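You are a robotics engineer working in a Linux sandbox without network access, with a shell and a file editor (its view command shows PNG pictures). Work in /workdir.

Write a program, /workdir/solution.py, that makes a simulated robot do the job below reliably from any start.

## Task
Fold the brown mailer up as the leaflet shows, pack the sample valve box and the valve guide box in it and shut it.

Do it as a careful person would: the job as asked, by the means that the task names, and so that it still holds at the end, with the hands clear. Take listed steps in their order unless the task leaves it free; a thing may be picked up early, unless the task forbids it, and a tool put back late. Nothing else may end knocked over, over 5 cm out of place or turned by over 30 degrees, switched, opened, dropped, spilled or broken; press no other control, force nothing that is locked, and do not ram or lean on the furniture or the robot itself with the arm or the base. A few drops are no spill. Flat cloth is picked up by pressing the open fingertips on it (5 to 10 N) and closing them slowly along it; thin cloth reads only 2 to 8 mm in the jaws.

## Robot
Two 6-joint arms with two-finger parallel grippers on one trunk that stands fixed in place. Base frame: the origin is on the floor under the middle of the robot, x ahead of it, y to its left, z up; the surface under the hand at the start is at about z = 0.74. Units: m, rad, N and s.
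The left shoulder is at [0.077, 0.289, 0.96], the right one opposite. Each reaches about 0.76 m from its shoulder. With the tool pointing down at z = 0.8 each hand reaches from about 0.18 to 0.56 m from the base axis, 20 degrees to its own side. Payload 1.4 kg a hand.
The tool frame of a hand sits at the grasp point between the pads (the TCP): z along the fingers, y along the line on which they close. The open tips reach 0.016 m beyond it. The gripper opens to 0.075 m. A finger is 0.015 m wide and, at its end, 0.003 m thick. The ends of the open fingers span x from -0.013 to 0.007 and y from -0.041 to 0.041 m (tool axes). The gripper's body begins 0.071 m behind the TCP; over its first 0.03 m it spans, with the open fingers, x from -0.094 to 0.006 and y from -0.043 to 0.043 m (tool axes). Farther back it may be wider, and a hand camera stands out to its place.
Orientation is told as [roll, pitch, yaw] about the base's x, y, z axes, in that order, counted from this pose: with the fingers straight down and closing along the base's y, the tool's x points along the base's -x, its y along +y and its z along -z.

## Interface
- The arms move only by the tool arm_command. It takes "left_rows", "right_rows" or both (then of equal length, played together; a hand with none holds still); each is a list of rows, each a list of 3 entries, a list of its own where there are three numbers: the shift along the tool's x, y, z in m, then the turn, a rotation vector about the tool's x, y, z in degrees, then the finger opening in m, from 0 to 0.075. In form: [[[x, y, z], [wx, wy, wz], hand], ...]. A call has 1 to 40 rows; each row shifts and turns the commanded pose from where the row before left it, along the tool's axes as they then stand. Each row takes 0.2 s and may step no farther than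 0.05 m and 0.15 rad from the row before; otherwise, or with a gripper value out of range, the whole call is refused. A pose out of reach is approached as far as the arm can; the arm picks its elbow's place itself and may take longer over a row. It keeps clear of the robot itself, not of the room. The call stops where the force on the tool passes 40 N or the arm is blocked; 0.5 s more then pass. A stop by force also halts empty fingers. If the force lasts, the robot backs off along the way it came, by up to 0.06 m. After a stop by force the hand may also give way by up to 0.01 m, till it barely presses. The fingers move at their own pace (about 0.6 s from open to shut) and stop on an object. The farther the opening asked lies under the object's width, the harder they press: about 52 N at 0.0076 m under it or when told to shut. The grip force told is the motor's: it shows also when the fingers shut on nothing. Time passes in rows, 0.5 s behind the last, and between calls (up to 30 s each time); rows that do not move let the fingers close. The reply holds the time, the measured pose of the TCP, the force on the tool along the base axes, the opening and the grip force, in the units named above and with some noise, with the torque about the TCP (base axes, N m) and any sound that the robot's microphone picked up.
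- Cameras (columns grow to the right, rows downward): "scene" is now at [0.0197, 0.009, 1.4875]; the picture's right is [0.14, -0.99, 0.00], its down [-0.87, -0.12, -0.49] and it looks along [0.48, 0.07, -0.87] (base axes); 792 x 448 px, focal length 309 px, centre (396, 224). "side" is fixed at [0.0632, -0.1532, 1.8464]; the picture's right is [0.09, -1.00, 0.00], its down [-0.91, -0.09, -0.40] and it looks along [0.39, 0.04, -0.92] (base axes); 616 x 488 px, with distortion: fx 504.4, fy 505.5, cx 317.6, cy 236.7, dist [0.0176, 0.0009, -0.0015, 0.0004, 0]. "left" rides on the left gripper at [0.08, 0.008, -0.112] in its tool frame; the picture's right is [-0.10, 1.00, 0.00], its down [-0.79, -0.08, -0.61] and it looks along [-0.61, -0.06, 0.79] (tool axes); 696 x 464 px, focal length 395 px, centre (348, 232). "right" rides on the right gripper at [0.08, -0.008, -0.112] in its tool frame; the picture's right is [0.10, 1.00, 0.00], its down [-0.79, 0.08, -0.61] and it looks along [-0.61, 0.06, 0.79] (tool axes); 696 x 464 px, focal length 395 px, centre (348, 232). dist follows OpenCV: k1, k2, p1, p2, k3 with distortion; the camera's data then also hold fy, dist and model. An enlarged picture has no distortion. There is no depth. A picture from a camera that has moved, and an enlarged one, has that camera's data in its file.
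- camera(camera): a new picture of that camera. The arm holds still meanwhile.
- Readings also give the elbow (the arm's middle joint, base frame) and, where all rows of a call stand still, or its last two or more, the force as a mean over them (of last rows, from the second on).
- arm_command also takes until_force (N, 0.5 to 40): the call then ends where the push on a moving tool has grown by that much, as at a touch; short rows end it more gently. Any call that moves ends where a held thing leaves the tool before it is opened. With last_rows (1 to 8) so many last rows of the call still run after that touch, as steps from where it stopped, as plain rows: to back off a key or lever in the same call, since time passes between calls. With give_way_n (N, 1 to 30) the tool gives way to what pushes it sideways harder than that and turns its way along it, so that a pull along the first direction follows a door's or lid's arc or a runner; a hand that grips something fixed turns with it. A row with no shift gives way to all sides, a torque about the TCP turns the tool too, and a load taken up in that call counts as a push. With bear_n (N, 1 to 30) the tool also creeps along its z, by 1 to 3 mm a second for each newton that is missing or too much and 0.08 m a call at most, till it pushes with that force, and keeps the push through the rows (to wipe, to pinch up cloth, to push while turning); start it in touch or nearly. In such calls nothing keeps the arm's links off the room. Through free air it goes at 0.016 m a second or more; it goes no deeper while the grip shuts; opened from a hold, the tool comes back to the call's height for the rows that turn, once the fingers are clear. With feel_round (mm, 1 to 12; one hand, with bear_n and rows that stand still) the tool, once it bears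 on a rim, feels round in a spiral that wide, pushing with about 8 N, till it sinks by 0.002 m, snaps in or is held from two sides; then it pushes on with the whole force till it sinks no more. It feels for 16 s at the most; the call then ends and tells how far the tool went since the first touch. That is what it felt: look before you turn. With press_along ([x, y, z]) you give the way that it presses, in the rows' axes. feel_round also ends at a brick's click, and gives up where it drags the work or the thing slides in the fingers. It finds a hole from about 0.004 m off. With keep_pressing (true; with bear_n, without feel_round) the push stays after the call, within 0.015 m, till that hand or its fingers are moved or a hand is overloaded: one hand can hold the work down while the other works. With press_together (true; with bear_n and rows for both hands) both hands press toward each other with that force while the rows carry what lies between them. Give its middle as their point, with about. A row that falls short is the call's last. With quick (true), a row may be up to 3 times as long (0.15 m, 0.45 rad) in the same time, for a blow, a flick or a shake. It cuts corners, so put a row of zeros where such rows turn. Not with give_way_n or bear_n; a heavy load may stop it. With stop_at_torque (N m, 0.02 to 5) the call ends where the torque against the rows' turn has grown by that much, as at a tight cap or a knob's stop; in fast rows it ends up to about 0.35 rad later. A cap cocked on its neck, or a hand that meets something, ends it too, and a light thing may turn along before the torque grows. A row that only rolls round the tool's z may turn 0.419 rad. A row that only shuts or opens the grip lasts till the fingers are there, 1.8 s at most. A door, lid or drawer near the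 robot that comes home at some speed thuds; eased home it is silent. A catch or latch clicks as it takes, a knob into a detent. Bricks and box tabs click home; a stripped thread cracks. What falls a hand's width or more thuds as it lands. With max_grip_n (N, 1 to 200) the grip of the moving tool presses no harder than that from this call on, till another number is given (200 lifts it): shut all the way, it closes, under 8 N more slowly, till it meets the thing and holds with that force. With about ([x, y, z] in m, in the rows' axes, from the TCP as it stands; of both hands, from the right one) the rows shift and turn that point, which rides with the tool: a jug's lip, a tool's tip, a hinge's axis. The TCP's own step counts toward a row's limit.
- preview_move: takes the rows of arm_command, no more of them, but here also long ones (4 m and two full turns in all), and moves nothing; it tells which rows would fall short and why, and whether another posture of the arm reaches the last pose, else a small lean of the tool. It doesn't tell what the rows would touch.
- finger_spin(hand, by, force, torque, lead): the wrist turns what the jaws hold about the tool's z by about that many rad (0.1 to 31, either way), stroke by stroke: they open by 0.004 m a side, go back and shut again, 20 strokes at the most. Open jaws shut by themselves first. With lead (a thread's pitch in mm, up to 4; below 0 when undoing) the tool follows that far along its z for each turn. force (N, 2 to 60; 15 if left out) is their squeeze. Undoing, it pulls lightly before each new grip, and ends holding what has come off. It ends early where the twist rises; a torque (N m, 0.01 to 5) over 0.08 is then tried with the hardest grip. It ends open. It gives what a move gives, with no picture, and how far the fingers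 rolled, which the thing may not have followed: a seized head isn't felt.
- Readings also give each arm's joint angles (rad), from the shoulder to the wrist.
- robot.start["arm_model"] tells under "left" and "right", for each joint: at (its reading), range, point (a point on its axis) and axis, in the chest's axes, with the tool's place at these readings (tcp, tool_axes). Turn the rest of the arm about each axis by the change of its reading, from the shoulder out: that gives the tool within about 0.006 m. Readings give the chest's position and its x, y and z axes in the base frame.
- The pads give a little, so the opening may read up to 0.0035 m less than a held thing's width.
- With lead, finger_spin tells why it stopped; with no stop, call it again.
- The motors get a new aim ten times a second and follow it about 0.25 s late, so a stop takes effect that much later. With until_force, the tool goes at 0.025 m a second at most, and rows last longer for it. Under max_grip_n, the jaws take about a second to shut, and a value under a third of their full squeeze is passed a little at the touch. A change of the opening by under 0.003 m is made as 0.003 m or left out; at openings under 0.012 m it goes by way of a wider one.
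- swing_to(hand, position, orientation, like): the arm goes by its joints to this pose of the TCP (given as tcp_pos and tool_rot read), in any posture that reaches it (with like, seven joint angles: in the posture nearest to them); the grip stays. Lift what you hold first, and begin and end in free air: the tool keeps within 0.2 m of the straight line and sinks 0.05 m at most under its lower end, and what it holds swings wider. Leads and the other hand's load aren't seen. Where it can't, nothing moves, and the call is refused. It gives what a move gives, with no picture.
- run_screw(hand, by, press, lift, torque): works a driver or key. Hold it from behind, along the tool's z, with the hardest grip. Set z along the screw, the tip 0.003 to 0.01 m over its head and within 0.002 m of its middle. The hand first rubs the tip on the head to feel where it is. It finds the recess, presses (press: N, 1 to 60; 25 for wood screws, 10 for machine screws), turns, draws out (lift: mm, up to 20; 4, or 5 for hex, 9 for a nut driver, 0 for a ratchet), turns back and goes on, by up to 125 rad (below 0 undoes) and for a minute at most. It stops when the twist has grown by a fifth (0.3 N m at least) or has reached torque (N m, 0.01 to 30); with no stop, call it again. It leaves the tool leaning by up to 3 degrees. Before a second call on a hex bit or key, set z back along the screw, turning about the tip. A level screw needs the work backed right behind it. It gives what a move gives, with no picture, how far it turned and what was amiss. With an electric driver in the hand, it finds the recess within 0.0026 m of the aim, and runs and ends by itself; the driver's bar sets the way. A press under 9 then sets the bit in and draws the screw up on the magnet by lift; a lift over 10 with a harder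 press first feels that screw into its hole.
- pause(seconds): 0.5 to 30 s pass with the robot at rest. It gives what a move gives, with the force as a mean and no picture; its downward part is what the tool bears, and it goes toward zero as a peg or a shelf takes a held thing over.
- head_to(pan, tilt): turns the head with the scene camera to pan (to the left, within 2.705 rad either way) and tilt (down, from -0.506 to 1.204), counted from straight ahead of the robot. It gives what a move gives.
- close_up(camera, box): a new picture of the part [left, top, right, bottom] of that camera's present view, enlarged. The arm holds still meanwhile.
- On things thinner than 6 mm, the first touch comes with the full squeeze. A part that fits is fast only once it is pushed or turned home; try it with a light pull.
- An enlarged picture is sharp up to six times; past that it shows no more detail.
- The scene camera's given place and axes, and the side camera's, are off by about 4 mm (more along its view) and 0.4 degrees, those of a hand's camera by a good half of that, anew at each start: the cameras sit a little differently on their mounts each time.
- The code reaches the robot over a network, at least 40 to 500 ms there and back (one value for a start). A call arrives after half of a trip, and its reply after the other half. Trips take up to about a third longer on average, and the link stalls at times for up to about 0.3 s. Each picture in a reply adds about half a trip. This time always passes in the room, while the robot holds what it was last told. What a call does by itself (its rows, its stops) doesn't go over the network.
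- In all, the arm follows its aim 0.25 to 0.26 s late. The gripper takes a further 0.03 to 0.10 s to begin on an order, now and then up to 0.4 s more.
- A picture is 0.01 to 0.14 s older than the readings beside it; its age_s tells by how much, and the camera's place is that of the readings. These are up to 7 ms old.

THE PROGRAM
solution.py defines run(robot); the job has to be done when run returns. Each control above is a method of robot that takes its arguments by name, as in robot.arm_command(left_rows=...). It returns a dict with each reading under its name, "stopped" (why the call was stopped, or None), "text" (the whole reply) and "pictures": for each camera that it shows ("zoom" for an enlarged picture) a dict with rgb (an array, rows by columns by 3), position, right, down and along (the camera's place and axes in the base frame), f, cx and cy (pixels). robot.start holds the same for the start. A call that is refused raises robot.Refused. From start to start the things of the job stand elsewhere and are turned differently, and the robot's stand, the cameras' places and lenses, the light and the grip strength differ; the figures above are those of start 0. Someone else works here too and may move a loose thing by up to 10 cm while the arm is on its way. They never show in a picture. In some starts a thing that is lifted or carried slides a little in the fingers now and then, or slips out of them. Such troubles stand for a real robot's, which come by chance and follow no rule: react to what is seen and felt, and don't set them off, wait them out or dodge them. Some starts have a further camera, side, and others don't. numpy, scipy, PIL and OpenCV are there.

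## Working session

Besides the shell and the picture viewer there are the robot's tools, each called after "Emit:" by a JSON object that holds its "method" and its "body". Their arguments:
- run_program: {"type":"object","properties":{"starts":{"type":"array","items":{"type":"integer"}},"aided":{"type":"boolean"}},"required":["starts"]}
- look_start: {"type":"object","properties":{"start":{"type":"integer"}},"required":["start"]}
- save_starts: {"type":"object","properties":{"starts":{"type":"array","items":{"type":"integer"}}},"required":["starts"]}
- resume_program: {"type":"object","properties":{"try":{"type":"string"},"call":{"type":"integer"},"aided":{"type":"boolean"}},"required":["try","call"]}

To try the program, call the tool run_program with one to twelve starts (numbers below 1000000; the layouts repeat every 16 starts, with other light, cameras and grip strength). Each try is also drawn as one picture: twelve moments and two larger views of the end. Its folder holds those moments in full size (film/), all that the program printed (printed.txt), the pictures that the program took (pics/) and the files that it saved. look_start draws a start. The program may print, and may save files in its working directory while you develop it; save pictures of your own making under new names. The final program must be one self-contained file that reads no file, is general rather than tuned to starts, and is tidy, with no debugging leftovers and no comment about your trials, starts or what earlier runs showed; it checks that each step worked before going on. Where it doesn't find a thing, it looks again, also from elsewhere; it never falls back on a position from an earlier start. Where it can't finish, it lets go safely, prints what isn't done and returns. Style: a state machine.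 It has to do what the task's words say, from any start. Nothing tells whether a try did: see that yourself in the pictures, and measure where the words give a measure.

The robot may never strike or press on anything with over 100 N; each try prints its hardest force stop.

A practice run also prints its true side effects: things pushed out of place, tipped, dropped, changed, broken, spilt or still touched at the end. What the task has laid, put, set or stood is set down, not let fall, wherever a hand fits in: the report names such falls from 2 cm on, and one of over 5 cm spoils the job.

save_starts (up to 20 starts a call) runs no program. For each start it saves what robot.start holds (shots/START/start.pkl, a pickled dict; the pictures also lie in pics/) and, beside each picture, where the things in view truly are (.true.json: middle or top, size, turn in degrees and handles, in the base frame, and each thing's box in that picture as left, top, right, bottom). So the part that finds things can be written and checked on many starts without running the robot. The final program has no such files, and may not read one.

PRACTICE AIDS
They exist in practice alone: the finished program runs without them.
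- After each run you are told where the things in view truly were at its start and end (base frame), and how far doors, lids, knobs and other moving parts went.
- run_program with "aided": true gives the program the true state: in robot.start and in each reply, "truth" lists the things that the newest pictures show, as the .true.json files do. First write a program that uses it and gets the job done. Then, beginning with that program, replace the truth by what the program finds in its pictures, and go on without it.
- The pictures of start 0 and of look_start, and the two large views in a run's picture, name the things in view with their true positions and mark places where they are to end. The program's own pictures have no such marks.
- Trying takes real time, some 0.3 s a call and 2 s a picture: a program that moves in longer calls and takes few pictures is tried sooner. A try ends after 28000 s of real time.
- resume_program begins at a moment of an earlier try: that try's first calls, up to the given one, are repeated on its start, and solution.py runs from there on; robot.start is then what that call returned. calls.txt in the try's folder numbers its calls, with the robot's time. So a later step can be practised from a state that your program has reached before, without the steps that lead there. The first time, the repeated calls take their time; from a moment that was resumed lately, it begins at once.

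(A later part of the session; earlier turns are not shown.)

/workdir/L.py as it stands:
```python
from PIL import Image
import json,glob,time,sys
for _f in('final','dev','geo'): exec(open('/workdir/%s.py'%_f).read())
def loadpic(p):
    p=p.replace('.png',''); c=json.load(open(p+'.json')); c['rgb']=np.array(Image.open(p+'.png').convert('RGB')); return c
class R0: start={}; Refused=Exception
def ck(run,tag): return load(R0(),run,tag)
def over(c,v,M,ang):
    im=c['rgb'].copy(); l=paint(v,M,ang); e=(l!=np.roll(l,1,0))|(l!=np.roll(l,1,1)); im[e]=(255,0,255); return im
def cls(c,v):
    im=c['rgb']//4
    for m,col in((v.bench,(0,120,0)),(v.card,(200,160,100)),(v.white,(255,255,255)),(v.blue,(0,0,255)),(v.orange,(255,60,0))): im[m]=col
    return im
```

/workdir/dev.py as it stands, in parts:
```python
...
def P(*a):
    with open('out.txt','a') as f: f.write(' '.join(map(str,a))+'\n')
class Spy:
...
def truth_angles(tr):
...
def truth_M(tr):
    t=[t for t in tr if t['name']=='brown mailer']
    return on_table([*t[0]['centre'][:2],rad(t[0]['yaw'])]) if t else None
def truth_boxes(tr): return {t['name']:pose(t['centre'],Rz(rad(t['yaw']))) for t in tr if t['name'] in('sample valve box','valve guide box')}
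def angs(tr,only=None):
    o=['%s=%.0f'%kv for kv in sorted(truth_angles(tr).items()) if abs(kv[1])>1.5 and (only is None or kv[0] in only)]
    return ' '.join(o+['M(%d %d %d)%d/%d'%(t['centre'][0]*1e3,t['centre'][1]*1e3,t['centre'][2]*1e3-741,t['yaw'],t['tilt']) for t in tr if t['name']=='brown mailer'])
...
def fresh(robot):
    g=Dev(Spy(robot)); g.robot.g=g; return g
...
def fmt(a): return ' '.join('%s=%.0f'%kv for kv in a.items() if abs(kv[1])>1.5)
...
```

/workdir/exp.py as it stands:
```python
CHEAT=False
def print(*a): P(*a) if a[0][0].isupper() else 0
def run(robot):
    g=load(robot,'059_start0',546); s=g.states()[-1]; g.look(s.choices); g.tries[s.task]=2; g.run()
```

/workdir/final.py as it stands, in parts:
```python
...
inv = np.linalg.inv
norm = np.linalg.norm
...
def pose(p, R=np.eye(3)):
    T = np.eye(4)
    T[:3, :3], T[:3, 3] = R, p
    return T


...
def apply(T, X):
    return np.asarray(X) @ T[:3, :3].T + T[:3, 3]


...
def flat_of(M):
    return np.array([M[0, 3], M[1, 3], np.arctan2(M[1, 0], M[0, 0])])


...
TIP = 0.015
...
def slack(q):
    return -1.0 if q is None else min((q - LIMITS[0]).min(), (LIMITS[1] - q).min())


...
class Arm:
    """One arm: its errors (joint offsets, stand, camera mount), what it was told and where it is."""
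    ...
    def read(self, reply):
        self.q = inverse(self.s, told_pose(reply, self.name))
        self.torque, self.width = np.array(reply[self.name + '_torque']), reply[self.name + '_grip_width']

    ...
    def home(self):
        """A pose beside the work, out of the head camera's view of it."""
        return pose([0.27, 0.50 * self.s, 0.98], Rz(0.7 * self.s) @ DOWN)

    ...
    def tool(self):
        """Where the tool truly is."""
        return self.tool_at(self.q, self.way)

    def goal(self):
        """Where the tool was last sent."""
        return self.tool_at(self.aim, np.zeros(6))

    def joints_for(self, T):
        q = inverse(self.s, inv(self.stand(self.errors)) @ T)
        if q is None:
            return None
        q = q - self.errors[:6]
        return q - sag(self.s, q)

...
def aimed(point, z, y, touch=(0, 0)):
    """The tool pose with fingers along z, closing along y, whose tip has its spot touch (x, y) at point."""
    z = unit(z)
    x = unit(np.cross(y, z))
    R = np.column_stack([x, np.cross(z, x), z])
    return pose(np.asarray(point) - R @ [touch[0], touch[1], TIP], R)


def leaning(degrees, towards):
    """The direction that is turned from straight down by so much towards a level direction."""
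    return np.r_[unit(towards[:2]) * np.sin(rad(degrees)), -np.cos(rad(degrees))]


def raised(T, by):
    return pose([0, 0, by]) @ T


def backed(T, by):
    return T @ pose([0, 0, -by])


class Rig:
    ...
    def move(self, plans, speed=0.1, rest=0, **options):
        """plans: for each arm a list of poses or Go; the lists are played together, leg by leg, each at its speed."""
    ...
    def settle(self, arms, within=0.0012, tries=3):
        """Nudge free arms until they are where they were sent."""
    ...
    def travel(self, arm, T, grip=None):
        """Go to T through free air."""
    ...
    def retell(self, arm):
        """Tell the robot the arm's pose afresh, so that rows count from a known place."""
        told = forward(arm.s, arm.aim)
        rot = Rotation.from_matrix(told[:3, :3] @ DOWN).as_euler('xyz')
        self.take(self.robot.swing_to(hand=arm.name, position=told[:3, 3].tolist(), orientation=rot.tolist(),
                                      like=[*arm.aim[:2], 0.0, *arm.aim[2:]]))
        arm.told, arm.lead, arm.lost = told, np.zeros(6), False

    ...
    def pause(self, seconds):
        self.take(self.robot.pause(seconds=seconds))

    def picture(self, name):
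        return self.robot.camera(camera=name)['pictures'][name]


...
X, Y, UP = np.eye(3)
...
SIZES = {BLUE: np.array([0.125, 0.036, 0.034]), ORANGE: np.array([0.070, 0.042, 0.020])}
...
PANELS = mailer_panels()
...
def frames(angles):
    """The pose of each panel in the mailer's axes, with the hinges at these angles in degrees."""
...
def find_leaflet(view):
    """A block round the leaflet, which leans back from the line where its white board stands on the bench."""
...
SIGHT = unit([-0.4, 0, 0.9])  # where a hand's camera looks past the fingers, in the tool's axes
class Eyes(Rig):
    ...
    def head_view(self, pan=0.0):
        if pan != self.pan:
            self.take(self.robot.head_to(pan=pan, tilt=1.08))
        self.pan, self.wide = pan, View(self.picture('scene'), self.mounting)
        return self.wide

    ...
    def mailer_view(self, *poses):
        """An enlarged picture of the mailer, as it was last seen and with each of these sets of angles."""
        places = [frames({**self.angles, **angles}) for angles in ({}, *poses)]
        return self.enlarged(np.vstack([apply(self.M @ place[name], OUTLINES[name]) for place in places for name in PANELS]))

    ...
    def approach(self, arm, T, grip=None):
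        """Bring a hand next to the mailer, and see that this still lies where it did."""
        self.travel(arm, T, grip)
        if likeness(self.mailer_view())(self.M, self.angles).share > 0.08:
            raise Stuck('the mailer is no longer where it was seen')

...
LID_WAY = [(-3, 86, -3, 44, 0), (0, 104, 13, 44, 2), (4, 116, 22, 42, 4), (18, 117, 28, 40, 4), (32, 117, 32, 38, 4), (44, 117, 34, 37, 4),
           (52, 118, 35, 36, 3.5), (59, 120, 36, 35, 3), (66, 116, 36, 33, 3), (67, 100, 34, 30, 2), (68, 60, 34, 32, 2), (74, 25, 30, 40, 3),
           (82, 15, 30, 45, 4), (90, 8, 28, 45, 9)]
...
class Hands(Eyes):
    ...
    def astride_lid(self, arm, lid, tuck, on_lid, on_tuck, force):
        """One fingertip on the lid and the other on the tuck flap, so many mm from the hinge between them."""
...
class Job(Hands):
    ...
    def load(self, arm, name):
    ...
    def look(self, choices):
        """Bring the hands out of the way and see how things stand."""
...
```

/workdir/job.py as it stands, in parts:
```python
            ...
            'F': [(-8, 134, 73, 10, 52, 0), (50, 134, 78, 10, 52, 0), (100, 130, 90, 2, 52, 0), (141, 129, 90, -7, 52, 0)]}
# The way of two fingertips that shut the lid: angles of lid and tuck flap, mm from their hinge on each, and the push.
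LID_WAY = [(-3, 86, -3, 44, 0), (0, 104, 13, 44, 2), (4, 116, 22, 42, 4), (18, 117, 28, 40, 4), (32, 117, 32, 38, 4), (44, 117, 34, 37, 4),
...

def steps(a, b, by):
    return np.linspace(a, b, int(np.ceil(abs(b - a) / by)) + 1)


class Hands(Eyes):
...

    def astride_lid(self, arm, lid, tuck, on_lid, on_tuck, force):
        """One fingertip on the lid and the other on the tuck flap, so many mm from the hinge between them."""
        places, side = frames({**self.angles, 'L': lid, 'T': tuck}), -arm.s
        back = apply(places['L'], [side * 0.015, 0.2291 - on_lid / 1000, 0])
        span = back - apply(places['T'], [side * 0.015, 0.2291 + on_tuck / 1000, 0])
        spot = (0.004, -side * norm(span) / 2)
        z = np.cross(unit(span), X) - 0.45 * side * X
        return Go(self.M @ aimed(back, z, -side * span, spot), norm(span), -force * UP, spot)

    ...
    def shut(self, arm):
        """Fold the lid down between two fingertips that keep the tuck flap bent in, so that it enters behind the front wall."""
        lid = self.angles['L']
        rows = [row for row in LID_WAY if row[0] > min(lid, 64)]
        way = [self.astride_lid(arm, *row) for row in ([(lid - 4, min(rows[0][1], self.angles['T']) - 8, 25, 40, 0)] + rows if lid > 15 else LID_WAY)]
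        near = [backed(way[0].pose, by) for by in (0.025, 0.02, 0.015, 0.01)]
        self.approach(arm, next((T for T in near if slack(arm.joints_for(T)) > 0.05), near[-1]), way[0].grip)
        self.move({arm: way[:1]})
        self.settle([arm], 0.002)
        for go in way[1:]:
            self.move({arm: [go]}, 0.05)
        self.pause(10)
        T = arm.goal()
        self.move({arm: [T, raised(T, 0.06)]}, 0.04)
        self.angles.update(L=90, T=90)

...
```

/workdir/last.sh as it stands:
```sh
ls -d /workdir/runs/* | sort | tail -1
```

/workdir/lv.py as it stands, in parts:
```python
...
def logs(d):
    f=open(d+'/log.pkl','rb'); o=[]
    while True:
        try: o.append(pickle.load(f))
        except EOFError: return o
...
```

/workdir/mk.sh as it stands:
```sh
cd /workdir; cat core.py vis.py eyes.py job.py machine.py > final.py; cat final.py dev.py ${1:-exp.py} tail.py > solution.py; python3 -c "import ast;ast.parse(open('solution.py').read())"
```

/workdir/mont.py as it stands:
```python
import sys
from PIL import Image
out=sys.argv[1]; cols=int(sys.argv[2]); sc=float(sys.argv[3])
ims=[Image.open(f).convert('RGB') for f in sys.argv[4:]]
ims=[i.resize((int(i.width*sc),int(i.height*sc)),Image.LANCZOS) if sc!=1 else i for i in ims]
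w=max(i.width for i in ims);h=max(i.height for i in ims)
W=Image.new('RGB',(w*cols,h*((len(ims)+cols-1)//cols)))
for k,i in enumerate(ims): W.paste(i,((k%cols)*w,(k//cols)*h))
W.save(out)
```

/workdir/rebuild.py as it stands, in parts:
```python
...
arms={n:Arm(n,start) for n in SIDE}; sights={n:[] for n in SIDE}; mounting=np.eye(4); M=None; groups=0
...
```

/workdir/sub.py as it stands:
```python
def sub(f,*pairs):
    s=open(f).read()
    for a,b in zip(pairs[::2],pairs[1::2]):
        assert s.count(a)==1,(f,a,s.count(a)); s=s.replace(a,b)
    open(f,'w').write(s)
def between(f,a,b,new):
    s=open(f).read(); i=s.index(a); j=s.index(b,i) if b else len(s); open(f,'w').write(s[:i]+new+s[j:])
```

```bash
cd /workdir && cat >> dev.py <<'F'
def rebuilt(robot,run,angles=None):
    errors,mounting,sights=pickle.load(open('/workdir/runs/%s/rebuilt.pkl'%run,'rb')); g=fresh(robot); g.mounting=mounting; g.sights=sights; g.surveyed=True
    for k,a in g.arms.items(): a.errors=errors[k]; a.aim=a.joints_for(a.home()); g.retell(a)
    g.leaflet=find_leaflet(g.head_view()) or g.leaflet
    tr=g.robot.truth; g.M=truth_M(tr); ta=truth_angles(tr); P('truth',angs(tr))
    g.angles={k:ta.get(k,90) for k in PANELS}; g.angles.update(angles or {})
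    g.packed={k:inv(g.M)@v for k,v in truth_boxes(tr).items()}; P({k:flat_of(v)*[1e3,1e3,57.3] for k,v in g.packed.items()})
    g.packed={k:g.packed.get(k,pose([0.02,0.025,0.013])) for k in SIZES}
    g.look([]); return g
F
cat > exp_s.py <<'F'
CHEAT=False
def print(*a): P(*a) if a[0][0].isupper() else 0
def run(robot):
    g=rebuilt(robot,RUN); arm=g.left; r=g.right
    towards=g.M[:3,0]*r.s
    R=aimed([0,0,0],leaning(50,towards),np.cross(UP,towards))[:3,:3]
    g.travel(r,pose(apply(g.M,UP*0.08)-R@(r.mount[:3,3]+SIGHT*0.36),R),0.075)
    P('angles',fmt(g.angles))
    way=[g.astride_lid(arm,*row) for row in LID_WAY]
    near=[backed(way[0].pose,by) for by in (0.025,0.02,0.015,0.01)]
    g.approach(arm,next((T for T in near if slack(arm.joints_for(T))>0.05),near[-1]),way[0].grip)
    g.move({arm:way[:1]}); g.settle([arm],0.002)
    for row,go in zip(LID_WAY[1:],way[1:]):
        g.move({arm:[go]},0.05); g.picture('right')
        e=g.M[:3,:3].T@(arm.tool()-go.pose)[:3,3]*1000
        P(g.robot.n,row,'e',e.round(1),'w %.1f/%.1f'%(arm.width*1000,go.grip*1000),angs(g.robot.truth,['L','T','lW','rW','B','F']))
    g.pause(10); T=arm.goal(); g.move({arm:[T,raised(T,0.06)]},0.04); g.picture('right'); P(angs(g.robot.truth))
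F
(echo "RUN='064_start226'"; cat exp_s.py) > exp.py; sh mk.sh
```

```text
(no output)
```

Emit:
{"method": "resume_program", "body": {"try": "064_start226", "call": 476, "aided": true}}

```text
start 226: the program ran to its end; ended at 1163 s after 7 calls; force stops 0; side effects: none; picture: runs/065_start226/film.png
truly, at the start (base frame, m): brown mailer middle [0.381, 0.063, 0.741], turned -63.0 degrees; sample valve box middle [0.395, 0.394, 0.757], turned 124.0 degrees; brown mailer inside top [0.385, 0.065, 0.743], turned -63.0 degrees; valve guide box middle [0.493, -0.234, 0.75], turned 101.0 degrees; brown mailer left inner wall middle [0.293, 0.236, 0.741], turned to 0.0 degrees (shut 90.0, open 0.0); brown mailer left wall top middle [0.309, 0.205, 0.741], turned to 0.0 degrees (shut 90.0, open 0.0); brown mailer left outer wall middle [0.325, 0.174, 0.741], turned to -0.0 degrees (shut 90.0, open 0.0); brown mailer left back ear middle [0.406, 0.204, 0.741], turned to 0.0 degrees (shut 90.0, open 0.0); brown mailer left front ear middle [0.252, 0.126, 0.741], turned to -0.0 degrees (shut 90.0, open 0.0); brown mailer left lid wing middle [0.489, 0.236, 0.741], turned to 0.0 degrees (shut 90.0, open 0.0); brown mailer right front ear middle [0.356, -0.079, 0.741], turned to -0.0 degrees (shut 90.0, open 0.0); brown mailer front wall middle [0.303, 0.023, 0.741], turned to 0.0 degrees (shut 90.0, open 0.0); brown mailer back wall middle [0.46, 0.103, 0.741], turned to -0.0 degrees (shut 90.0, open 0.0); brown mailer right outer wall middle [0.438, -0.049, 0.741], turned to -0.0 degrees (shut 90.0, open 0.0); brown mailer lid middle [0.537, 0.142, 0.741], turned to -0.0 degrees (shut 90.0, open 0.0); brown mailer right wall top middle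 [0.454, -0.08, 0.741], turned to 0.0 degrees (shut 90.0, open 0.0)
truly, at the end (base frame, m): brown mailer middle [0.385, 0.007, 0.741], turned -92.0 degrees; sample valve box middle [0.364, 0.006, 0.76], turned 88.0 degrees; brown mailer inside top [0.389, 0.006, 0.743], turned -92.0 degrees; valve guide box middle [0.412, -0.017, 0.753], turned -92.0 degrees
truly, parts that move: brown mailer left inner wall turns from 90 (shut) to 0 (open) degrees: 0 at the start, 0 to 103.9 on the way, 89.8 at the end; brown mailer left wall top turns from 90 (shut) to 0 (open) degrees: 0 at the start, 0 to 90.4 on the way, 89.6 at the end; brown mailer left outer wall turns from 90 (shut) to 0 (open) degrees: -0 at the start, -0.1 to 90.4 on the way, 89.6 at the end; brown mailer left back ear turns from 90 (shut) to 0 (open) degrees: 0 at the start, -18.9 to 151.9 on the way, 89.5 at the end; brown mailer left front ear turns from 90 (shut) to 0 (open) degrees: -0 at the start, -25.9 to 146.7 on the way, 89.5 at the end; brown mailer left lid wing turns from 90 (shut) to 0 (open) degrees: 0 at the start, 0 to 154.4 on the way, 92.3 at the end; brown mailer right front ear turns from 90 (shut) to 0 (open) degrees: -0 at the start, -25.9 to 153.7 on the way, 89.5 at the end; brown mailer front wall turns from 90 (shut) to 0 (open) degrees: 0 at the start, 0 to 145.8 on the way, 89.5 at the end
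```

```bash
cd /workdir && cat runs/065_start226/out.txt
```

```text
truth M(385 7 0)-92/0
{'sample valve box': array([  1.732, -20.952, 180.013]), 'valve guide box': array([23.043, 27.821, -0.   ])}
   vis (-6 83 -178.7) 
EXC Stuck the right arm finds no clear way [('run', 1828), ('travel', 466)]
```

```bash
cd /workdir && python3 - <<'F'
s=open('dev.py').read()
s=s.replace("g.angles={k:ta.get(k,90) for k in PANELS}; g.angles.update(angles or {})","g.angles={**dict.fromkeys(PANELS,90),'base':0,'F':88,'B':88,'L':0,'T':75,'lW':95,'rW':97,**(angles or {})}; P([t['name'] for t in tr])")
open('dev.py','w').write(s)
F
(echo "RUN='064_start226'"; cat exp_s.py) > exp.py; sh mk.sh
```

```text
(no output)
```

Emit:
{"method": "resume_program", "body": {"try": "064_start226", "call": 476, "aided": true}}

```text
start 226: the program ran to its end; ended at 1213 s after 40 calls; force stops 0; side effects: none; picture: runs/066_start226/film.png
truly, at the start (base frame, m): brown mailer middle [0.381, 0.063, 0.741], turned -63.0 degrees; sample valve box middle [0.395, 0.394, 0.757], turned 124.0 degrees; brown mailer inside top [0.385, 0.065, 0.743], turned -63.0 degrees; valve guide box middle [0.493, -0.234, 0.75], turned 101.0 degrees; brown mailer left inner wall middle [0.293, 0.236, 0.741], turned to 0.0 degrees (shut 90.0, open 0.0); brown mailer left wall top middle [0.309, 0.205, 0.741], turned to 0.0 degrees (shut 90.0, open 0.0); brown mailer left outer wall middle [0.325, 0.174, 0.741], turned to -0.0 degrees (shut 90.0, open 0.0); brown mailer left back ear middle [0.406, 0.204, 0.741], turned to 0.0 degrees (shut 90.0, open 0.0); brown mailer left front ear middle [0.252, 0.126, 0.741], turned to -0.0 degrees (shut 90.0, open 0.0); brown mailer left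 lid wing middle [0.489, 0.236, 0.741], turned to 0.0 degrees (shut 90.0, open 0.0); brown mailer right front ear middle [0.356, -0.079, 0.741], turned to -0.0 degrees (shut 90.0, open 0.0); brown mailer front wall middle [0.303, 0.023, 0.741], turned to 0.0 degrees (shut 90.0, open 0.0); brown mailer back wall middle [0.46, 0.103, 0.741], turned to -0.0 degrees (shut 90.0, open 0.0); brown mailer right outer wall middle [0.438, -0.049, 0.741], turned to -0.0 degrees (shut 90.0, open 0.0); brown mailer lid middle [0.537, 0.142, 0.741], turned to -0.0 degrees (shut 90.0, open 0.0); brown mailer right wall top middle [0.454, -0.08, 0.741], turned to 0.0 degrees (shut 90.0, open 0.0)
truly, at the end (base frame, m): brown mailer middle [0.367, 0.014, 0.741], turned -88.0 degrees; sample valve box middle [0.347, 0.011, 0.76], turned 92.0 degrees; brown mailer inside top [0.371, 0.014, 0.743], turned -88.0 degrees; valve guide box middle [0.396, -0.009, 0.753], turned -88.0 degrees; brown mailer lid middle [0.367, 0.014, 0.802], turned to 91.2 degrees (shut 90.0, open 0.0); brown mailer front wall middle [0.31, 0.012, 0.773], turned to 89.2 degrees (shut 90.0, open 0.0); brown mailer tuck flap middle [0.313, 0.012, 0.772], turned to 88.4 degrees (shut 90.0, open 0.0); brown mailer left wall top middle [0.364, 0.104, 0.805], turned to 89.6 degrees (shut 90.0, open 0.0); brown mailer left lid wing middle [0.365, 0.095, 0.779], turned to 92.2 degrees (shut 90.0, open 0.0); brown mailer left inner wall middle [0.364, 0.1, 0.774], turned to 89.8 degrees (shut 90.0, open 0.0); brown mailer right wall top middle [0.37, -0.077, 0.805], turned to 89.6 degrees (shut 90.0, open 0.0); brown mailer left outer wall middle [0.364, 0.107, 0.773], turned to 89.6 degrees (shut 90.0, open 0.0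); brown mailer back wall middle [0.423, 0.015, 0.773], turned to 91.2 degrees (shut 90.0, open 0.0); brown mailer right lid wing middle [0.37, -0.067, 0.779], turned to 94.4 degrees (shut 90.0, open 0.0); brown mailer right inner wall middle [0.37, -0.073, 0.774], turned to 89.7 degrees (shut 90.0, open 0.0); brown mailer right outer wall middle [0.37, -0.08, 0.773], turned to 89.6 degrees (shut 90.0, open 0.0)
truly, parts that move: brown mailer left inner wall turns from 90 (shut) to 0 (open) degrees: 0 at the start, 0 to 89.8 on the way, 89.8 at the end; brown mailer left wall top turns from 90 (shut) to 0 (open) degrees: 0 at the start, 0 to 89.6 on the way, 89.6 at the end; brown mailer left outer wall turns from 90 (shut) to 0 (open) degrees: -0 at the start, -0 to 89.6 on the way, 89.6 at the end; brown mailer left back ear turns from 90 (shut) to 0 (open) degrees: 0 at the start, 0 to 0 on the way, 0 at the end; brown mailer left front ear turns from 90 (shut) to 0 (open) degrees: -0 at the start, -0 to 89.5 on the way, 89.5 at the end; brown mailer left lid wing turns from 90 (shut) to 0 (open) degrees: 0 at the start, 0 to 92.3 on the way, 92.2 at the end; brown mailer right front ear turns from 90 (shut) to 0 (open) degrees: -0 at the start, -0 to -0 on the way, -0 at the end; brown mailer front wall turns from 90 (shut) to 0 (open) degrees: 0 at the start, 0 to 89.5 on the way, 89.2 at the end
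```

```bash
cd /workdir && cat runs/066_start226/out.txt; ls runs/066_start226/pics | grep png | tr '\n' ' '; python3 mont.py /tmp/a.png 4 0.55 $(ls runs/066_start226/pics/*right.png | tail -14 | head -12)
```

```text
truth M(385 7 0)-92/0
['brown mailer', 'sample valve box', 'brown mailer inside', 'valve guide box']
{'sample valve box': array([  1.732, -20.952, 180.013]), 'valve guide box': array([23.043, 27.821, -0.   ])}
   vis (-3 -0 -0.3) 
angles F=88 B=88 T=76 rFE=90 rBE=90 rO=90 rT=90 rI=90 rW=97 lFE=90 lBE=90 lO=90 lT=90 lI=90 lW=95
12 (0, 104, 13, 44, 2) e [-0.1 -3.4 -2.4] w 45.3/44.7 B=90 F=90 L=5 T=104 lW=92 rW=94 M(385 7 0)-92/0
14 (4, 116, 22, 42, 4) e [-1.8 -8.4 -8.5] w 39.4/40.2 B=91 F=90 L=6 T=121 lW=92 rW=94 M(385 7 0)-92/0
16 (18, 117, 28, 40, 4) e [-1.8 -1.5 -3.1] w 39.4/39.4 B=91 F=90 L=13 T=121 lW=92 rW=94 M(385 7 0)-92/0
18 (32, 117, 32, 38, 4) e [-1.7  1.5  1.1] w 39.7/39.5 B=91 F=90 L=23 T=122 lW=92 rW=94 M(385 7 0)-92/0
20 (44, 117, 34, 37, 4) e [-1.8 -0.5  1.9] w 39.7/39.7 B=91 F=90 L=36 T=121 lW=92 rW=94 M(385 7 0)-92/0
  ~ 21  stopped in row 2 (left hand) the held thing left the tool; the commanded pose is now the 
23 (52, 118, 35, 36, 3.5) e [-2.4 -4.2 -4.2] w 39.4/39.1 B=91 F=90 L=50 T=121 lW=92 rW=94 M(385 7 0)-92/0
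25 (59, 120, 36, 35, 3) e [-2.4 -6.3 -5.2] w 38.7/38.1 B=91 F=90 L=59 T=120 lW=92 rW=94 M(384 7 0)-92/0
27 (66, 116, 36, 33, 3) e [-1.5 -4.9 -3.2] w 39.4/39.2 B=91 F=90 L=64 T=120 lW=92 rW=94 M(383 6 0)-92/0
29 (67, 100, 34, 30, 2) e [-1.1 -1.1 -2.5] w 42.8/43.5 B=91 F=90 L=63 T=113 lW=92 rW=94 M(383 6 0)-92/0
31 (68, 60, 34, 32, 2) e [-0.7  3.9 -1.4] w 58.6/58.7 B=91 F=90 L=61 T=105 lW=92 rW=94 M(383 7 0)-92/0
33 (74, 25, 30, 40, 3) e [ 0.6  7.4 -1.5] w 69.4/69.0 B=91 F=89 L=65 T=105 lW=92 rW=94 M(382 7 0)-91/0
35 (82, 15, 30, 45, 4) e [-1.8  0.6 -5.6] w 72.5/74.8 B=91 F=89 L=81 T=97 lW=92 rW=94 M(374 9 0)-89/0
37 (90, 8, 28, 45, 9) e [-6.1 -6.5 -6. ] w 72.5/73.0 B=91 F=89 L=91 T=88 lW=92 rW=94 M(367 14 0)-88/0
B=91 F=89 L=91 T=88 lFE=90 lI=90 lO=90 lT=90 lW=92 rI=90 rO=90 rT=90 rW=94 M(367 14 0)-88/0
533_zoom.png 537_scene.png 538_zoom.png 541_zoom.png 545_right.png 547_right.png 549_right.png 551_right.png 553_right.png 556_right.png 558_right.png 560_right.png 562_right.png 564_right.png 566_right.png 568_right.png 570_right.png 573_right.png 
```

View /tmp/a.png

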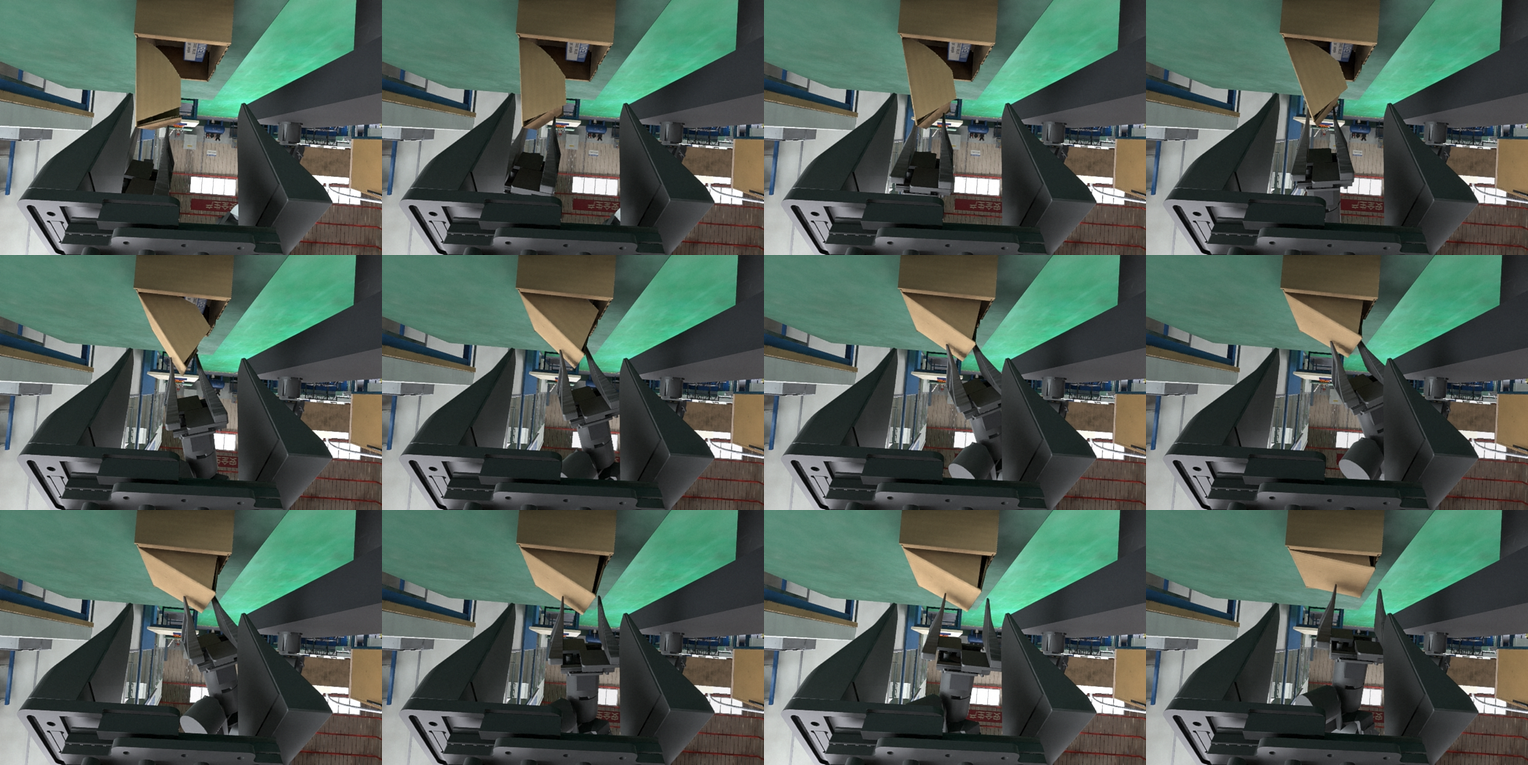

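```bash
cd /workdir && cat > exp_p.py <<'F'
def run(robot):
    s=Spy(robot); P({k:v for k,v in robot.start.items() if k.startswith('left')})
    errors,mounting,sights=pickle.load(open('/workdir/runs/%s/rebuilt.pkl'%RUN,'rb'))
    s.camera(camera='scene'); s.camera(camera='left'); 
    s.close_up(camera='scene',box=[280,130,520,330])
    P(angs(s.truth)); a=Arm('left',robot.start); a.errors=errors['left']; M=truth_M(s.truth); T=inv(M)@a.tool()
    P('tips',[apply(T,[0.004,k*a.width/2,TIP])*1000 for k in (1,-1)])
F
(echo "RUN='064_start226'"; cat exp_p.py) > exp.py; sh mk.sh
```

```text
(no output)
```

Emit:
{"method": "resume_program", "body": {"try": "064_start226", "call": 489, "aided": true}}

```text
start 226: the program ran to its end; ended at 1180 s after 3 calls; force stops 0; side effects: sample box lid is still touched; sample box flap is still touched; picture: runs/067_start226/film.png
truly, at the start (base frame, m): brown mailer middle [0.381, 0.063, 0.741], turned -63.0 degrees; sample valve box middle [0.395, 0.394, 0.757], turned 124.0 degrees; brown mailer inside top [0.385, 0.065, 0.743], turned -63.0 degrees; valve guide box middle [0.493, -0.234, 0.75], turned 101.0 degrees; brown mailer left inner wall middle [0.293, 0.236, 0.741], turned to 0.0 degrees (shut 90.0, open 0.0); brown mailer left wall top middle [0.309, 0.205, 0.741], turned to 0.0 degrees (shut 90.0, open 0.0); brown mailer left outer wall middle [0.325, 0.174, 0.741], turned to -0.0 degrees (shut 90.0, open 0.0); brown mailer left back ear middle [0.406, 0.204, 0.741], turned to 0.0 degrees (shut 90.0, open 0.0); brown mailer left front ear middle [0.252, 0.126, 0.741], turned to -0.0 degrees (shut 90.0, open 0.0); brown mailer left lid wing middle [0.489, 0.236, 0.741],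 turned to 0.0 degrees (shut 90.0, open 0.0); brown mailer right front ear middle [0.356, -0.079, 0.741], turned to -0.0 degrees (shut 90.0, open 0.0); brown mailer front wall middle [0.303, 0.023, 0.741], turned to 0.0 degrees (shut 90.0, open 0.0); brown mailer back wall middle [0.46, 0.103, 0.741], turned to -0.0 degrees (shut 90.0, open 0.0); brown mailer right outer wall middle [0.438, -0.049, 0.741], turned to -0.0 degrees (shut 90.0, open 0.0); brown mailer lid middle [0.537, 0.142, 0.741], turned to -0.0 degrees (shut 90.0, open 0.0); brown mailer right wall top middle [0.454, -0.08, 0.741], turned to 0.0 degrees (shut 90.0, open 0.0)
truly, at the end (base frame, m): brown mailer middle [0.385, 0.005, 0.741], turned -92.0 degrees; sample valve box middle [0.364, 0.005, 0.76], turned 89.0 degrees; brown mailer inside top [0.389, 0.005, 0.743], turned -92.0 degrees; valve guide box middle [0.412, -0.019, 0.753], turned -92.0 degrees; brown mailer tuck flap middle [0.35, 0.006, 0.838], turned to 126.2 degrees (shut 90.0, open 0.0); brown mailer lid middle [0.394, 0.005, 0.835], turned to 54.7 degrees (shut 90.0, open 0.0); brown mailer left lid wing middle [0.383, 0.086, 0.816], turned to 92.3 degrees (shut 90.0, open 0.0); brown mailer left wall top middle [0.387, 0.095, 0.805], turned to 89.6 degrees (shut 90.0, open 0.0); brown mailer front wall middle [0.328, 0.007, 0.773], turned to 89.5 degrees (shut 90.0, open 0.0); brown mailer left inner wall middle [0.387, 0.091, 0.774], turned to 89.8 degrees (shut 90.0, open 0.0); brown mailer left outer wall middle [0.387, 0.099, 0.773], turned to 89.6 degrees (shut 90.0, open 0.0); brown mailer right lid wing middle [0.379, -0.075, 0.816], turned to 94.5 degrees (shut 90.0, open 0.0); brown mailer back wall middle [0.44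, 0.003, 0.773], turned to 91.2 degrees (shut 90.0, open 0.0); brown mailer right wall top middle [0.382, -0.085, 0.805], turned to 89.6 degrees (shut 90.0, open 0.0); brown mailer right inner wall middle [0.382, -0.081, 0.774], turned to 89.7 degrees (shut 90.0, open 0.0); brown mailer right front ear middle [0.35, -0.084, 0.772], turned to 89.5 degrees (shut 90.0, open 0.0)
truly, parts that move: brown mailer left inner wall turns from 90 (shut) to 0 (open) degrees: 0 at the start, 0 to 89.8 on the way, 89.8 at the end; brown mailer left wall top turns from 90 (shut) to 0 (open) degrees: 0 at the start, 0 to 89.6 on the way, 89.6 at the end; brown mailer left outer wall turns from 90 (shut) to 0 (open) degrees: -0 at the start, -0 to 89.6 on the way, 89.6 at the end; brown mailer left back ear turns from 90 (shut) to 0 (open) degrees: 0 at the start, 0 to 0 on the way, 0 at the end; brown mailer left front ear turns from 90 (shut) to 0 (open) degrees: -0 at the start, -0 to -0 on the way, -0 at the end; brown mailer left lid wing turns from 90 (shut) to 0 (open) degrees: 0 at the start, 0 to 92.3 on the way, 92.3 at the end; brown mailer right front ear turns from 90 (shut) to 0 (open) degrees: -0 at the start, -0 to 89.5 on the way, 89.5 at the end; brown mailer front wall turns from 90 (shut) to 0 (open) degrees: 0 at the start, 0 to 89.5 on the way, 89.5 at the end
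```

```bash
cd /workdir; cat runs/067_start226/out.txt; ls runs/067_start226/pics | grep png | tail -4
```

```text
{'left_tcp_pos': [0.3543, 0.0167, 0.8602], 'left_tool_rot': [0.503, -0.426, -1.779], 'left_wrist_force': [-1.7, 0.9, 3.9], 'left_torque': [0.0, -0.07, 0.06], 'left_grip_width': 0.0384, 'left_finger_force': 3.1, 'left_joint angles': [0.843, 0.232, 0.0, 2.199, 0.063, 1.564, -0.822], 'left_elbow': [0.114, 0.24, 1.217], "left joints allow a turn about the tool's z of": [1.222, -2.967]}
B=91 F=90 L=55 T=126 lI=90 lO=90 lT=90 lW=92 rFE=90 rI=90 rO=90 rT=90 rW=94 M(385 5 0)-92/0
tips [array([-23.512,  -2.745, 102.259]), array([-23.813, -37.866,  86.735])]
548_scene.png
549_left.png
550_zoom.png
```

Emit:
{"method": "resume_program", "body": {"try": "064_start226", "call": 491, "aided": true}}

```text
start 226: the program ran to its end; ended at 1182 s after 3 calls; force stops 0; side effects: sample box lid is still touched; sample box flap is still touched; picture: runs/068_start226/film.png
truly, at the start (base frame, m): brown mailer middle [0.381, 0.063, 0.741], turned -63.0 degrees; sample valve box middle [0.395, 0.394, 0.757], turned 124.0 degrees; brown mailer inside top [0.385, 0.065, 0.743], turned -63.0 degrees; valve guide box middle [0.493, -0.234, 0.75], turned 101.0 degrees; brown mailer left inner wall middle [0.293, 0.236, 0.741], turned to 0.0 degrees (shut 90.0, open 0.0); brown mailer left wall top middle [0.309, 0.205, 0.741], turned to 0.0 degrees (shut 90.0, open 0.0); brown mailer left outer wall middle [0.325, 0.174, 0.741], turned to -0.0 degrees (shut 90.0, open 0.0); brown mailer left back ear middle [0.406, 0.204, 0.741], turned to 0.0 degrees (shut 90.0, open 0.0); brown mailer left front ear middle [0.252, 0.126, 0.741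], turned to -0.0 degrees (shut 90.0, open 0.0); brown mailer left lid wing middle [0.489, 0.236, 0.741], turned to 0.0 degrees (shut 90.0, open 0.0); brown mailer right front ear middle [0.356, -0.079, 0.741], turned to -0.0 degrees (shut 90.0, open 0.0); brown mailer front wall middle [0.303, 0.023, 0.741], turned to 0.0 degrees (shut 90.0, open 0.0); brown mailer back wall middle [0.46, 0.103, 0.741], turned to -0.0 degrees (shut 90.0, open 0.0); brown mailer right outer wall middle [0.438, -0.049, 0.741], turned to -0.0 degrees (shut 90.0, open 0.0); brown mailer lid middle [0.537, 0.142, 0.741], turned to -0.0 degrees (shut 90.0, open 0.0); brown mailer right wall top middle [0.454, -0.08, 0.741], turned to 0.0 degrees (shut 90.0, open 0.0)
truly, at the end (base frame, m): brown mailer middle [0.385, 0.005, 0.741], turned -92.0 degrees; sample valve box middle [0.364, 0.004, 0.76], turned 89.0 degrees; brown mailer tuck flap middle [0.342, 0.006, 0.827], turned to 116.1 degrees (shut 90.0, open 0.0); brown mailer lid middle [0.391, 0.005, 0.83], turned to 61.1 degrees (shut 90.0, open 0.0); brown mailer left lid wing middle [0.383, 0.086, 0.81], turned to 92.3 degrees (shut 90.0, open 0.0); brown mailer front wall middle [0.328, 0.007, 0.773], turned to 89.5 degrees (shut 90.0, open 0.0); brown mailer left wall top middle [0.388, 0.095, 0.805], turned to 89.6 degrees (shut 90.0, open 0.0); brown mailer left inner wall middle [0.387, 0.092, 0.774], turned to 89.8 degrees (shut 90.0, open 0.0); brown mailer left outer wall middle [0.388, 0.099, 0.773], turned to 89.6 degrees (shut 90.0, open 0.0); brown mailer right lid wing middle [0.378, -0.075, 0.81], turned to 94.5 degrees (shut 90.0, open 0.0); brown mailer back wall middle [0.441, 0.003, 0.773], turned to 91.2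 degrees (shut 90.0, open 0.0); brown mailer right wall top middle [0.382, -0.085, 0.805], turned to 89.6 degrees (shut 90.0, open 0.0); brown mailer right inner wall middle [0.382, -0.081, 0.774], turned to 89.7 degrees (shut 90.0, open 0.0); brown mailer right front ear middle [0.35, -0.084, 0.772], turned to 89.5 degrees (shut 90.0, open 0.0); brown mailer right outer wall middle [0.382, -0.088, 0.773], turned to 89.6 degrees (shut 90.0, open 0.0)
truly, parts that move: brown mailer left inner wall turns from 90 (shut) to 0 (open) degrees: 0 at the start, 0 to 89.8 on the way, 89.8 at the end; brown mailer left wall top turns from 90 (shut) to 0 (open) degrees: 0 at the start, 0 to 89.6 on the way, 89.6 at the end; brown mailer left outer wall turns from 90 (shut) to 0 (open) degrees: -0 at the start, -0 to 89.6 on the way, 89.6 at the end; brown mailer left back ear turns from 90 (shut) to 0 (open) degrees: 0 at the start, 0 to 0 on the way, 0 at the end; brown mailer left front ear turns from 90 (shut) to 0 (open) degrees: -0 at the start, -0 to -0 on the way, -0 at the end; brown mailer left lid wing turns from 90 (shut) to 0 (open) degrees: 0 at the start, 0 to 92.3 on the way, 92.3 at the end; brown mailer right front ear turns from 90 (shut) to 0 (open) degrees: -0 at the start, -0 to 89.5 on the way, 89.5 at the end; brown mailer front wall turns from 90 (shut) to 0 (open) degrees: 0 at the start, 0 to 89.5 on the way, 89.5 at the end
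```

Emit:
{"method": "resume_program", "body": {"try": "064_start226", "call": 493, "aided": true}}

```text
start 226: the program ran to its end; ended at 1185 s after 3 calls; force stops 0; side effects: sample box lid is still touched; picture: runs/069_start226/film.png
truly, at the start (base frame, m): brown mailer middle [0.381, 0.063, 0.741], turned -63.0 degrees; sample valve box middle [0.395, 0.394, 0.757], turned 124.0 degrees; brown mailer inside top [0.385, 0.065, 0.743], turned -63.0 degrees; valve guide box middle [0.493, -0.234, 0.75], turned 101.0 degrees; brown mailer left inner wall middle [0.293, 0.236, 0.741], turned to 0.0 degrees (shut 90.0, open 0.0); brown mailer left wall top middle [0.309, 0.205, 0.741], turned to 0.0 degrees (shut 90.0, open 0.0); brown mailer left outer wall middle [0.325, 0.174, 0.741], turned to -0.0 degrees (shut 90.0, open 0.0); brown mailer left back ear middle [0.406, 0.204, 0.741], turned to 0.0 degrees (shut 90.0, open 0.0); brown mailer left front ear middle [0.252, 0.126, 0.741], turned to -0.0 degrees (shut 90.0, open 0.0); brown mailer left lid wing middle [0.489, 0.236, 0.741], turned to 0.0 degrees (shut 90.0, open 0.0); brown mailer right front ear middle [0.356, -0.079, 0.741], turned to -0.0 degrees (shut 90.0, open 0.0); brown mailer front wall middle [0.303, 0.023, 0.741], turned to 0.0 degrees (shut 90.0, open 0.0); brown mailer back wall middle [0.46, 0.103, 0.741], turned to -0.0 degrees (shut 90.0, open 0.0); brown mailer right outer wall middle [0.438, -0.049, 0.741], turned to -0.0 degrees (shut 90.0, open 0.0); brown mailer lid middle [0.537, 0.142, 0.741], turned to -0.0 degrees (shut 90.0, open 0.0); brown mailer right wall top middle [0.454, -0.08, 0.741], turned to 0.0 degrees (shut 90.0, open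 0.0)
truly, at the end (base frame, m): brown mailer middle [0.381, 0.006, 0.741], turned -91.0 degrees; sample valve box middle [0.362, 0.004, 0.76], turned 89.0 degrees; brown mailer tuck flap middle [0.319, 0.007, 0.826], turned to 76.6 degrees (shut 90.0, open 0.0); brown mailer lid middle [0.386, 0.006, 0.827], turned to 65.0 degrees (shut 90.0, open 0.0); brown mailer left lid wing middle [0.378, 0.087, 0.806], turned to 92.2 degrees (shut 90.0, open 0.0); brown mailer front wall middle [0.325, 0.007, 0.773], turned to 89.4 degrees (shut 90.0, open 0.0); brown mailer left wall top middle [0.383, 0.096, 0.805], turned to 89.6 degrees (shut 90.0, open 0.0); brown mailer left inner wall middle [0.383, 0.093, 0.774], turned to 89.8 degrees (shut 90.0, open 0.0); brown mailer left outer wall middle [0.383, 0.1, 0.773], turned to 89.6 degrees (shut 90.0, open 0.0); brown mailer right lid wing middle [0.375, -0.074, 0.806], turned to 94.4 degrees (shut 90.0, open 0.0); brown mailer back wall middle [0.437, 0.005, 0.773], turned to 91.2 degrees (shut 90.0, open 0.0); brown mailer right wall top middle [0.38, -0.084, 0.805], turned to 89.6 degrees (shut 90.0, open 0.0); brown mailer right inner wall middle [0.38, -0.08, 0.774], turned to 89.7 degrees (shut 90.0, open 0.0); brown mailer right outer wall middle [0.38, -0.087, 0.773], turned to 89.6 degrees (shut 90.0, open 0.0)
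truly, parts that move: brown mailer left inner wall turns from 90 (shut) to 0 (open) degrees: 0 at the start, 0 to 89.8 on the way, 89.8 at the end; brown mailer left wall top turns from 90 (shut) to 0 (open) degrees: 0 at the start, 0 to 89.6 on the way, 89.6 at the end; brown mailer left outer wall turns from 90 (shut) to 0 (open) degrees: -0 at the start, -0 to 89.6 on the way, 89.6 at the end; brown mailer left back ear turns from 90 (shut) to 0 (open) degrees: 0 at the start, 0 to 0 on the way, 0 at the end; brown mailer left front ear turns from 90 (shut) to 0 (open) degrees: -0 at the start, -0 to -0 on the way, -0 at the end; brown mailer left lid wing turns from 90 (shut) to 0 (open) degrees: 0 at the start, 0 to 92.3 on the way, 92.2 at the end; brown mailer right front ear turns from 90 (shut) to 0 (open) degrees: -0 at the start, -0 to 89.5 on the way, 89.5 at the end; brown mailer front wall turns from 90 (shut) to 0 (open) degrees: 0 at the start, 0 to 89.5 on the way, 89.4 at the end
```

```bash
cd /workdir; tail -n 2 runs/068_start226/out.txt runs/069_start226/out.txt; python3 mont.py /tmp/a.png 3 0.7 runs/06[789]_start226/pics/*_zoom.png 2>/dev/null | head; ls runs/069_start226/pics/*png
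```

```text
==> runs/068_start226/out.txt <==
B=91 F=90 L=61 T=116 lI=90 lO=90 lT=90 lW=92 rFE=90 rI=90 rO=90 rT=90 rW=94 M(385 5 0)-92/0
tips [array([-23.228,  -6.088,  95.682]), array([-23.42 , -46.334,  81.12 ])]

==> runs/069_start226/out.txt <==
B=91 F=89 L=65 T=77 lI=90 lO=90 lT=90 lW=92 rFE=90 rI=90 rO=90 rT=90 rW=94 M(381 6 0)-91/0
tips [array([-21.078,  -2.43 ,  89.347]), array([-22.301, -71.695,  93.499])]
runs/069_start226/pics/553_scene.png
runs/069_start226/pics/554_left.png
runs/069_start226/pics/555_zoom.png
```

```bash
cd /workdir && python3 - <<'F'
exec(open('/workdir/lv.py').read().split("if __name__")[0])
for d in sorted(glob.glob('runs/062_*')+glob.glob('runs/059_*')+glob.glob('runs/063_start21[0134]')):
    E=[e for e in logs(d) if 'shut' in e['tag']]
    if not E: continue
    n0=E[0]['n']; c=max(int(p.split('st_')[1][:-4]) for p in glob.glob(d+'/st_*.pkl') if int(p.split('st_')[1][:-4])<n0)
    g=ck(d[5:],c); print(d[5:],c,'model',{k:round(g.angles[k]) for k in 'BLT'},'truth',{k:round(v) for k,v in truth_angles(E[0]['truth']).items() if k in('B','L','T','rW','lW')})
    print('   ',' '.join('%d/%d'%(truth_angles(e['truth']).get('L',0),truth_angles(e['truth']).get('T',0)) for e in E[:22]) if E[0]['truth'] else '')
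F
```

```text
059_start0 526 model {'B': 89, 'L': 1, 'T': 75} truth {'B': 89, 'lW': 91, 'L': -1, 'T': 76, 'rW': 98}
    -1/76 0/84 3/104 7/115 20/110 28/115 42/115 58/107 63/107 64/112 63/105 61/105 63/105 63/105 64/105 64/104 44/76 52/83 63/85 63/88 57/91 55/92
059_start1 515 model {'B': 89, 'L': 2, 'T': 72} truth {'B': 89, 'lW': 92, 'L': -1, 'rW': 98, 'T': 75}
    -1/74 0/80 0/84 0/84 0/82 3/104 7/115 16/115 26/115 43/115 47/115 52/107 54/107 61/115 59/114 66/106 65/104 64/104 70/103 81/97 91/88 91/88
059_start2 532 model {'B': 89, 'L': 0, 'T': 72} truth {'B': 89, 'lW': 91, 'L': -1, 'rW': 97, 'T': 73}
    -1/73 1/93 0/84 5/103 7/115 15/115 26/115 42/114 54/112 63/116 61/114 70/109 69/103 67/104 69/103 84/94 91/88 91/88 91/88
059_start4 527 model {'B': 89, 'L': 1, 'T': 77} truth {'B': 89, 'lW': 91, 'L': -1, 'T': 78, 'rW': 97}
    -1/77 0/83 4/108 7/115 18/120 26/125 39/124 49/123 59/122 65/120 66/110 64/105 68/104 82/96 91/88 91/88 91/88
059_start6 544 model {'B': 89, 'L': 1, 'T': 76} truth {'B': 89, 'rW': 96, 'L': -1, 'lW': 91, 'T': 76}
    0/76 0/86 1/86 0/84 5/105 5/122 13/125 23/125 37/125 50/123 59/121 64/120 66/111 65/104 68/103 84/94 91/88 91/88 91/88
059_start8 532 model {'B': 89, 'L': -1, 'T': 77} truth {'L': -1, 'B': 89, 'lW': 91, 'T': 77, 'rW': 100}
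    -1/76 0/81 0/83 0/84 0/85 4/103 7/115 16/115 16/115 25/115 44/115 55/113 62/111 68/110 69/104 66/104 68/104 82/96 91/88 91/88 91/88
062_start203 520 model {'B': 87, 'L': 4, 'T': 74} truth {'B': 89, 'rW': 100, 'L': -1, 'lW': 94, 'T': 77}
    -1/76 0/83 0/82 3/107 7/115 17/115 26/115 38/115 56/105 54/108 62/106 67/104 66/104 64/104 68/104 80/97 91/88 91/88 91/88
062_start204 521 model {'B': 87, 'L': 2, 'T': 74} truth {'B': 89, 'rW': 98, 'L': -1, 'lW': 93, 'T': 75}
    -1/75 0/85 0/84 0/80 4/107 8/115 15/115 24/115 40/115 45/115 50/114 59/112 59/115 67/111 67/104 64/104 67/104 81/97 91/88 91/88 91/88
062_start205 522 model {'B': 89, 'L': 0, 'T': 77} truth {'B': 89, 'lW': 94, 'L': -1, 'T': 77, 'rW': 96}
    -1/76 0/85 4/106 6/120 13/122 24/122 36/122 50/120 59/122 60/122 67/119 65/110 63/105 69/104 83/95 91/88 91/88 91/88
062_start206 507 model {'B': 87, 'L': 3, 'T': 75} truth {'lW': 93, 'T': 77, 'L': -1, 'B': 89, 'rW': 100}
    -1/76 0/83 0/82 0/76 0/77 5/103 7/115 14/115 23/115 41/115 52/114 60/115 66/114 64/105 62/105 65/104 80/98 91/88 91/88 91/88
063_start210 520 model {'B': 88, 'L': 2, 'T': 75} truth {}
    
063_start211 525 model {'B': 87, 'L': 2, 'T': 74} truth {}
    
063_start213 498 model {'B': 87, 'L': 3, 'T': 74} truth {}
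    
063_start214 527 model {'B': 87, 'L': 3, 'T': 76} truth {}
    
```

```bash
cd /workdir && cp final_064.py solution.py && python3 - <<'F'
exec(open('sub.py').read())
import inspect; print(open('sub.py').read())
F
```

```text
def sub(f,*pairs):
    s=open(f).read()
    for a,b in zip(pairs[::2],pairs[1::2]):
        assert s.count(a)==1,(f,a,s.count(a)); s=s.replace(a,b)
    open(f,'w').write(s)
def between(f,a,b,new):
    s=open(f).read(); i=s.index(a); j=s.index(b,i) if b else len(s); open(f,'w').write(s[:i]+new+s[j:])
```

```bash
cd /workdir && python3 - <<'F'
exec(open('sub.py').read())
between('job.py',"# The way of two fingertips that shut","\n\ndef steps",'''# The way of two fingertips that shut the lid: angles of lid and tuck flap, mm from their hinge on each, and the push down and back.
LID_WAY = [(-6, 86, -3, 44, 0, 0), (-3, 104, 13, 44, 2, 0), (2, 116, 22, 42, 4, 0), (16, 117, 28, 40, 4, 0), (30, 117, 32, 38, 4, 0.5),
           (42, 117, 34, 37, 4, 1), (50, 118, 35, 36, 3.5, 1.5), (58, 120, 36, 35, 3.3, 1.5), (66, 116, 36, 31, 3.5, 1.2),
           (72, 108, 36, 26, 4, 0.5), (76, 95, 36, 23, 4, 0), (78, 60, 34, 28, 4, 0), (83, 25, 33, 40, 4, 0), (90, 8, 32, 45, 9, 0)]
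''')
sub('job.py',"def astride_lid(self, arm, lid, tuck, on_lid, on_tuck, force):","def astride_lid(self, arm, lid, tuck, on_lid, on_tuck, down, backwards):",
"places, side = frames({**self.angles, 'L': lid, 'T': tuck}), -arm.s","places, side = frames({'B': 91, 'L': lid, 'T': tuck}), -arm.s",
"norm(span), -force * UP, spot)","norm(span), self.M[:3, :3] @ [0, backwards, -down], spot)",
"25, 40, 0)] + rows","25, 40, 0, 0)] + rows")
F
cat > exp_s.py <<'F'
CHEAT=False
def print(*a): P(*a) if a[0][0].isupper() else 0
def run(robot):
    g=rebuilt(robot,RUN) if CALL is None else load(robot,RUN,CALL)
    g.M=g.M@pose(np.array(OFF)/1000); g.approach=lambda *a: (g.travel(*a),g.mailer_view())
    g.shut(g.left); P(angs(g.robot.truth,['L','T','B','rW','lW']))
F
cat > ss.sh <<'F'
# sh ss.sh RUN CALL OFF
cd /workdir; (echo "RUN='$1'; CALL=$2; OFF=$3"; cat exp_s.py) > exp.py; sh mk.sh
F
sh ss.sh 064_start226 None "(0,0,3)"
```

```text
(no output)
```

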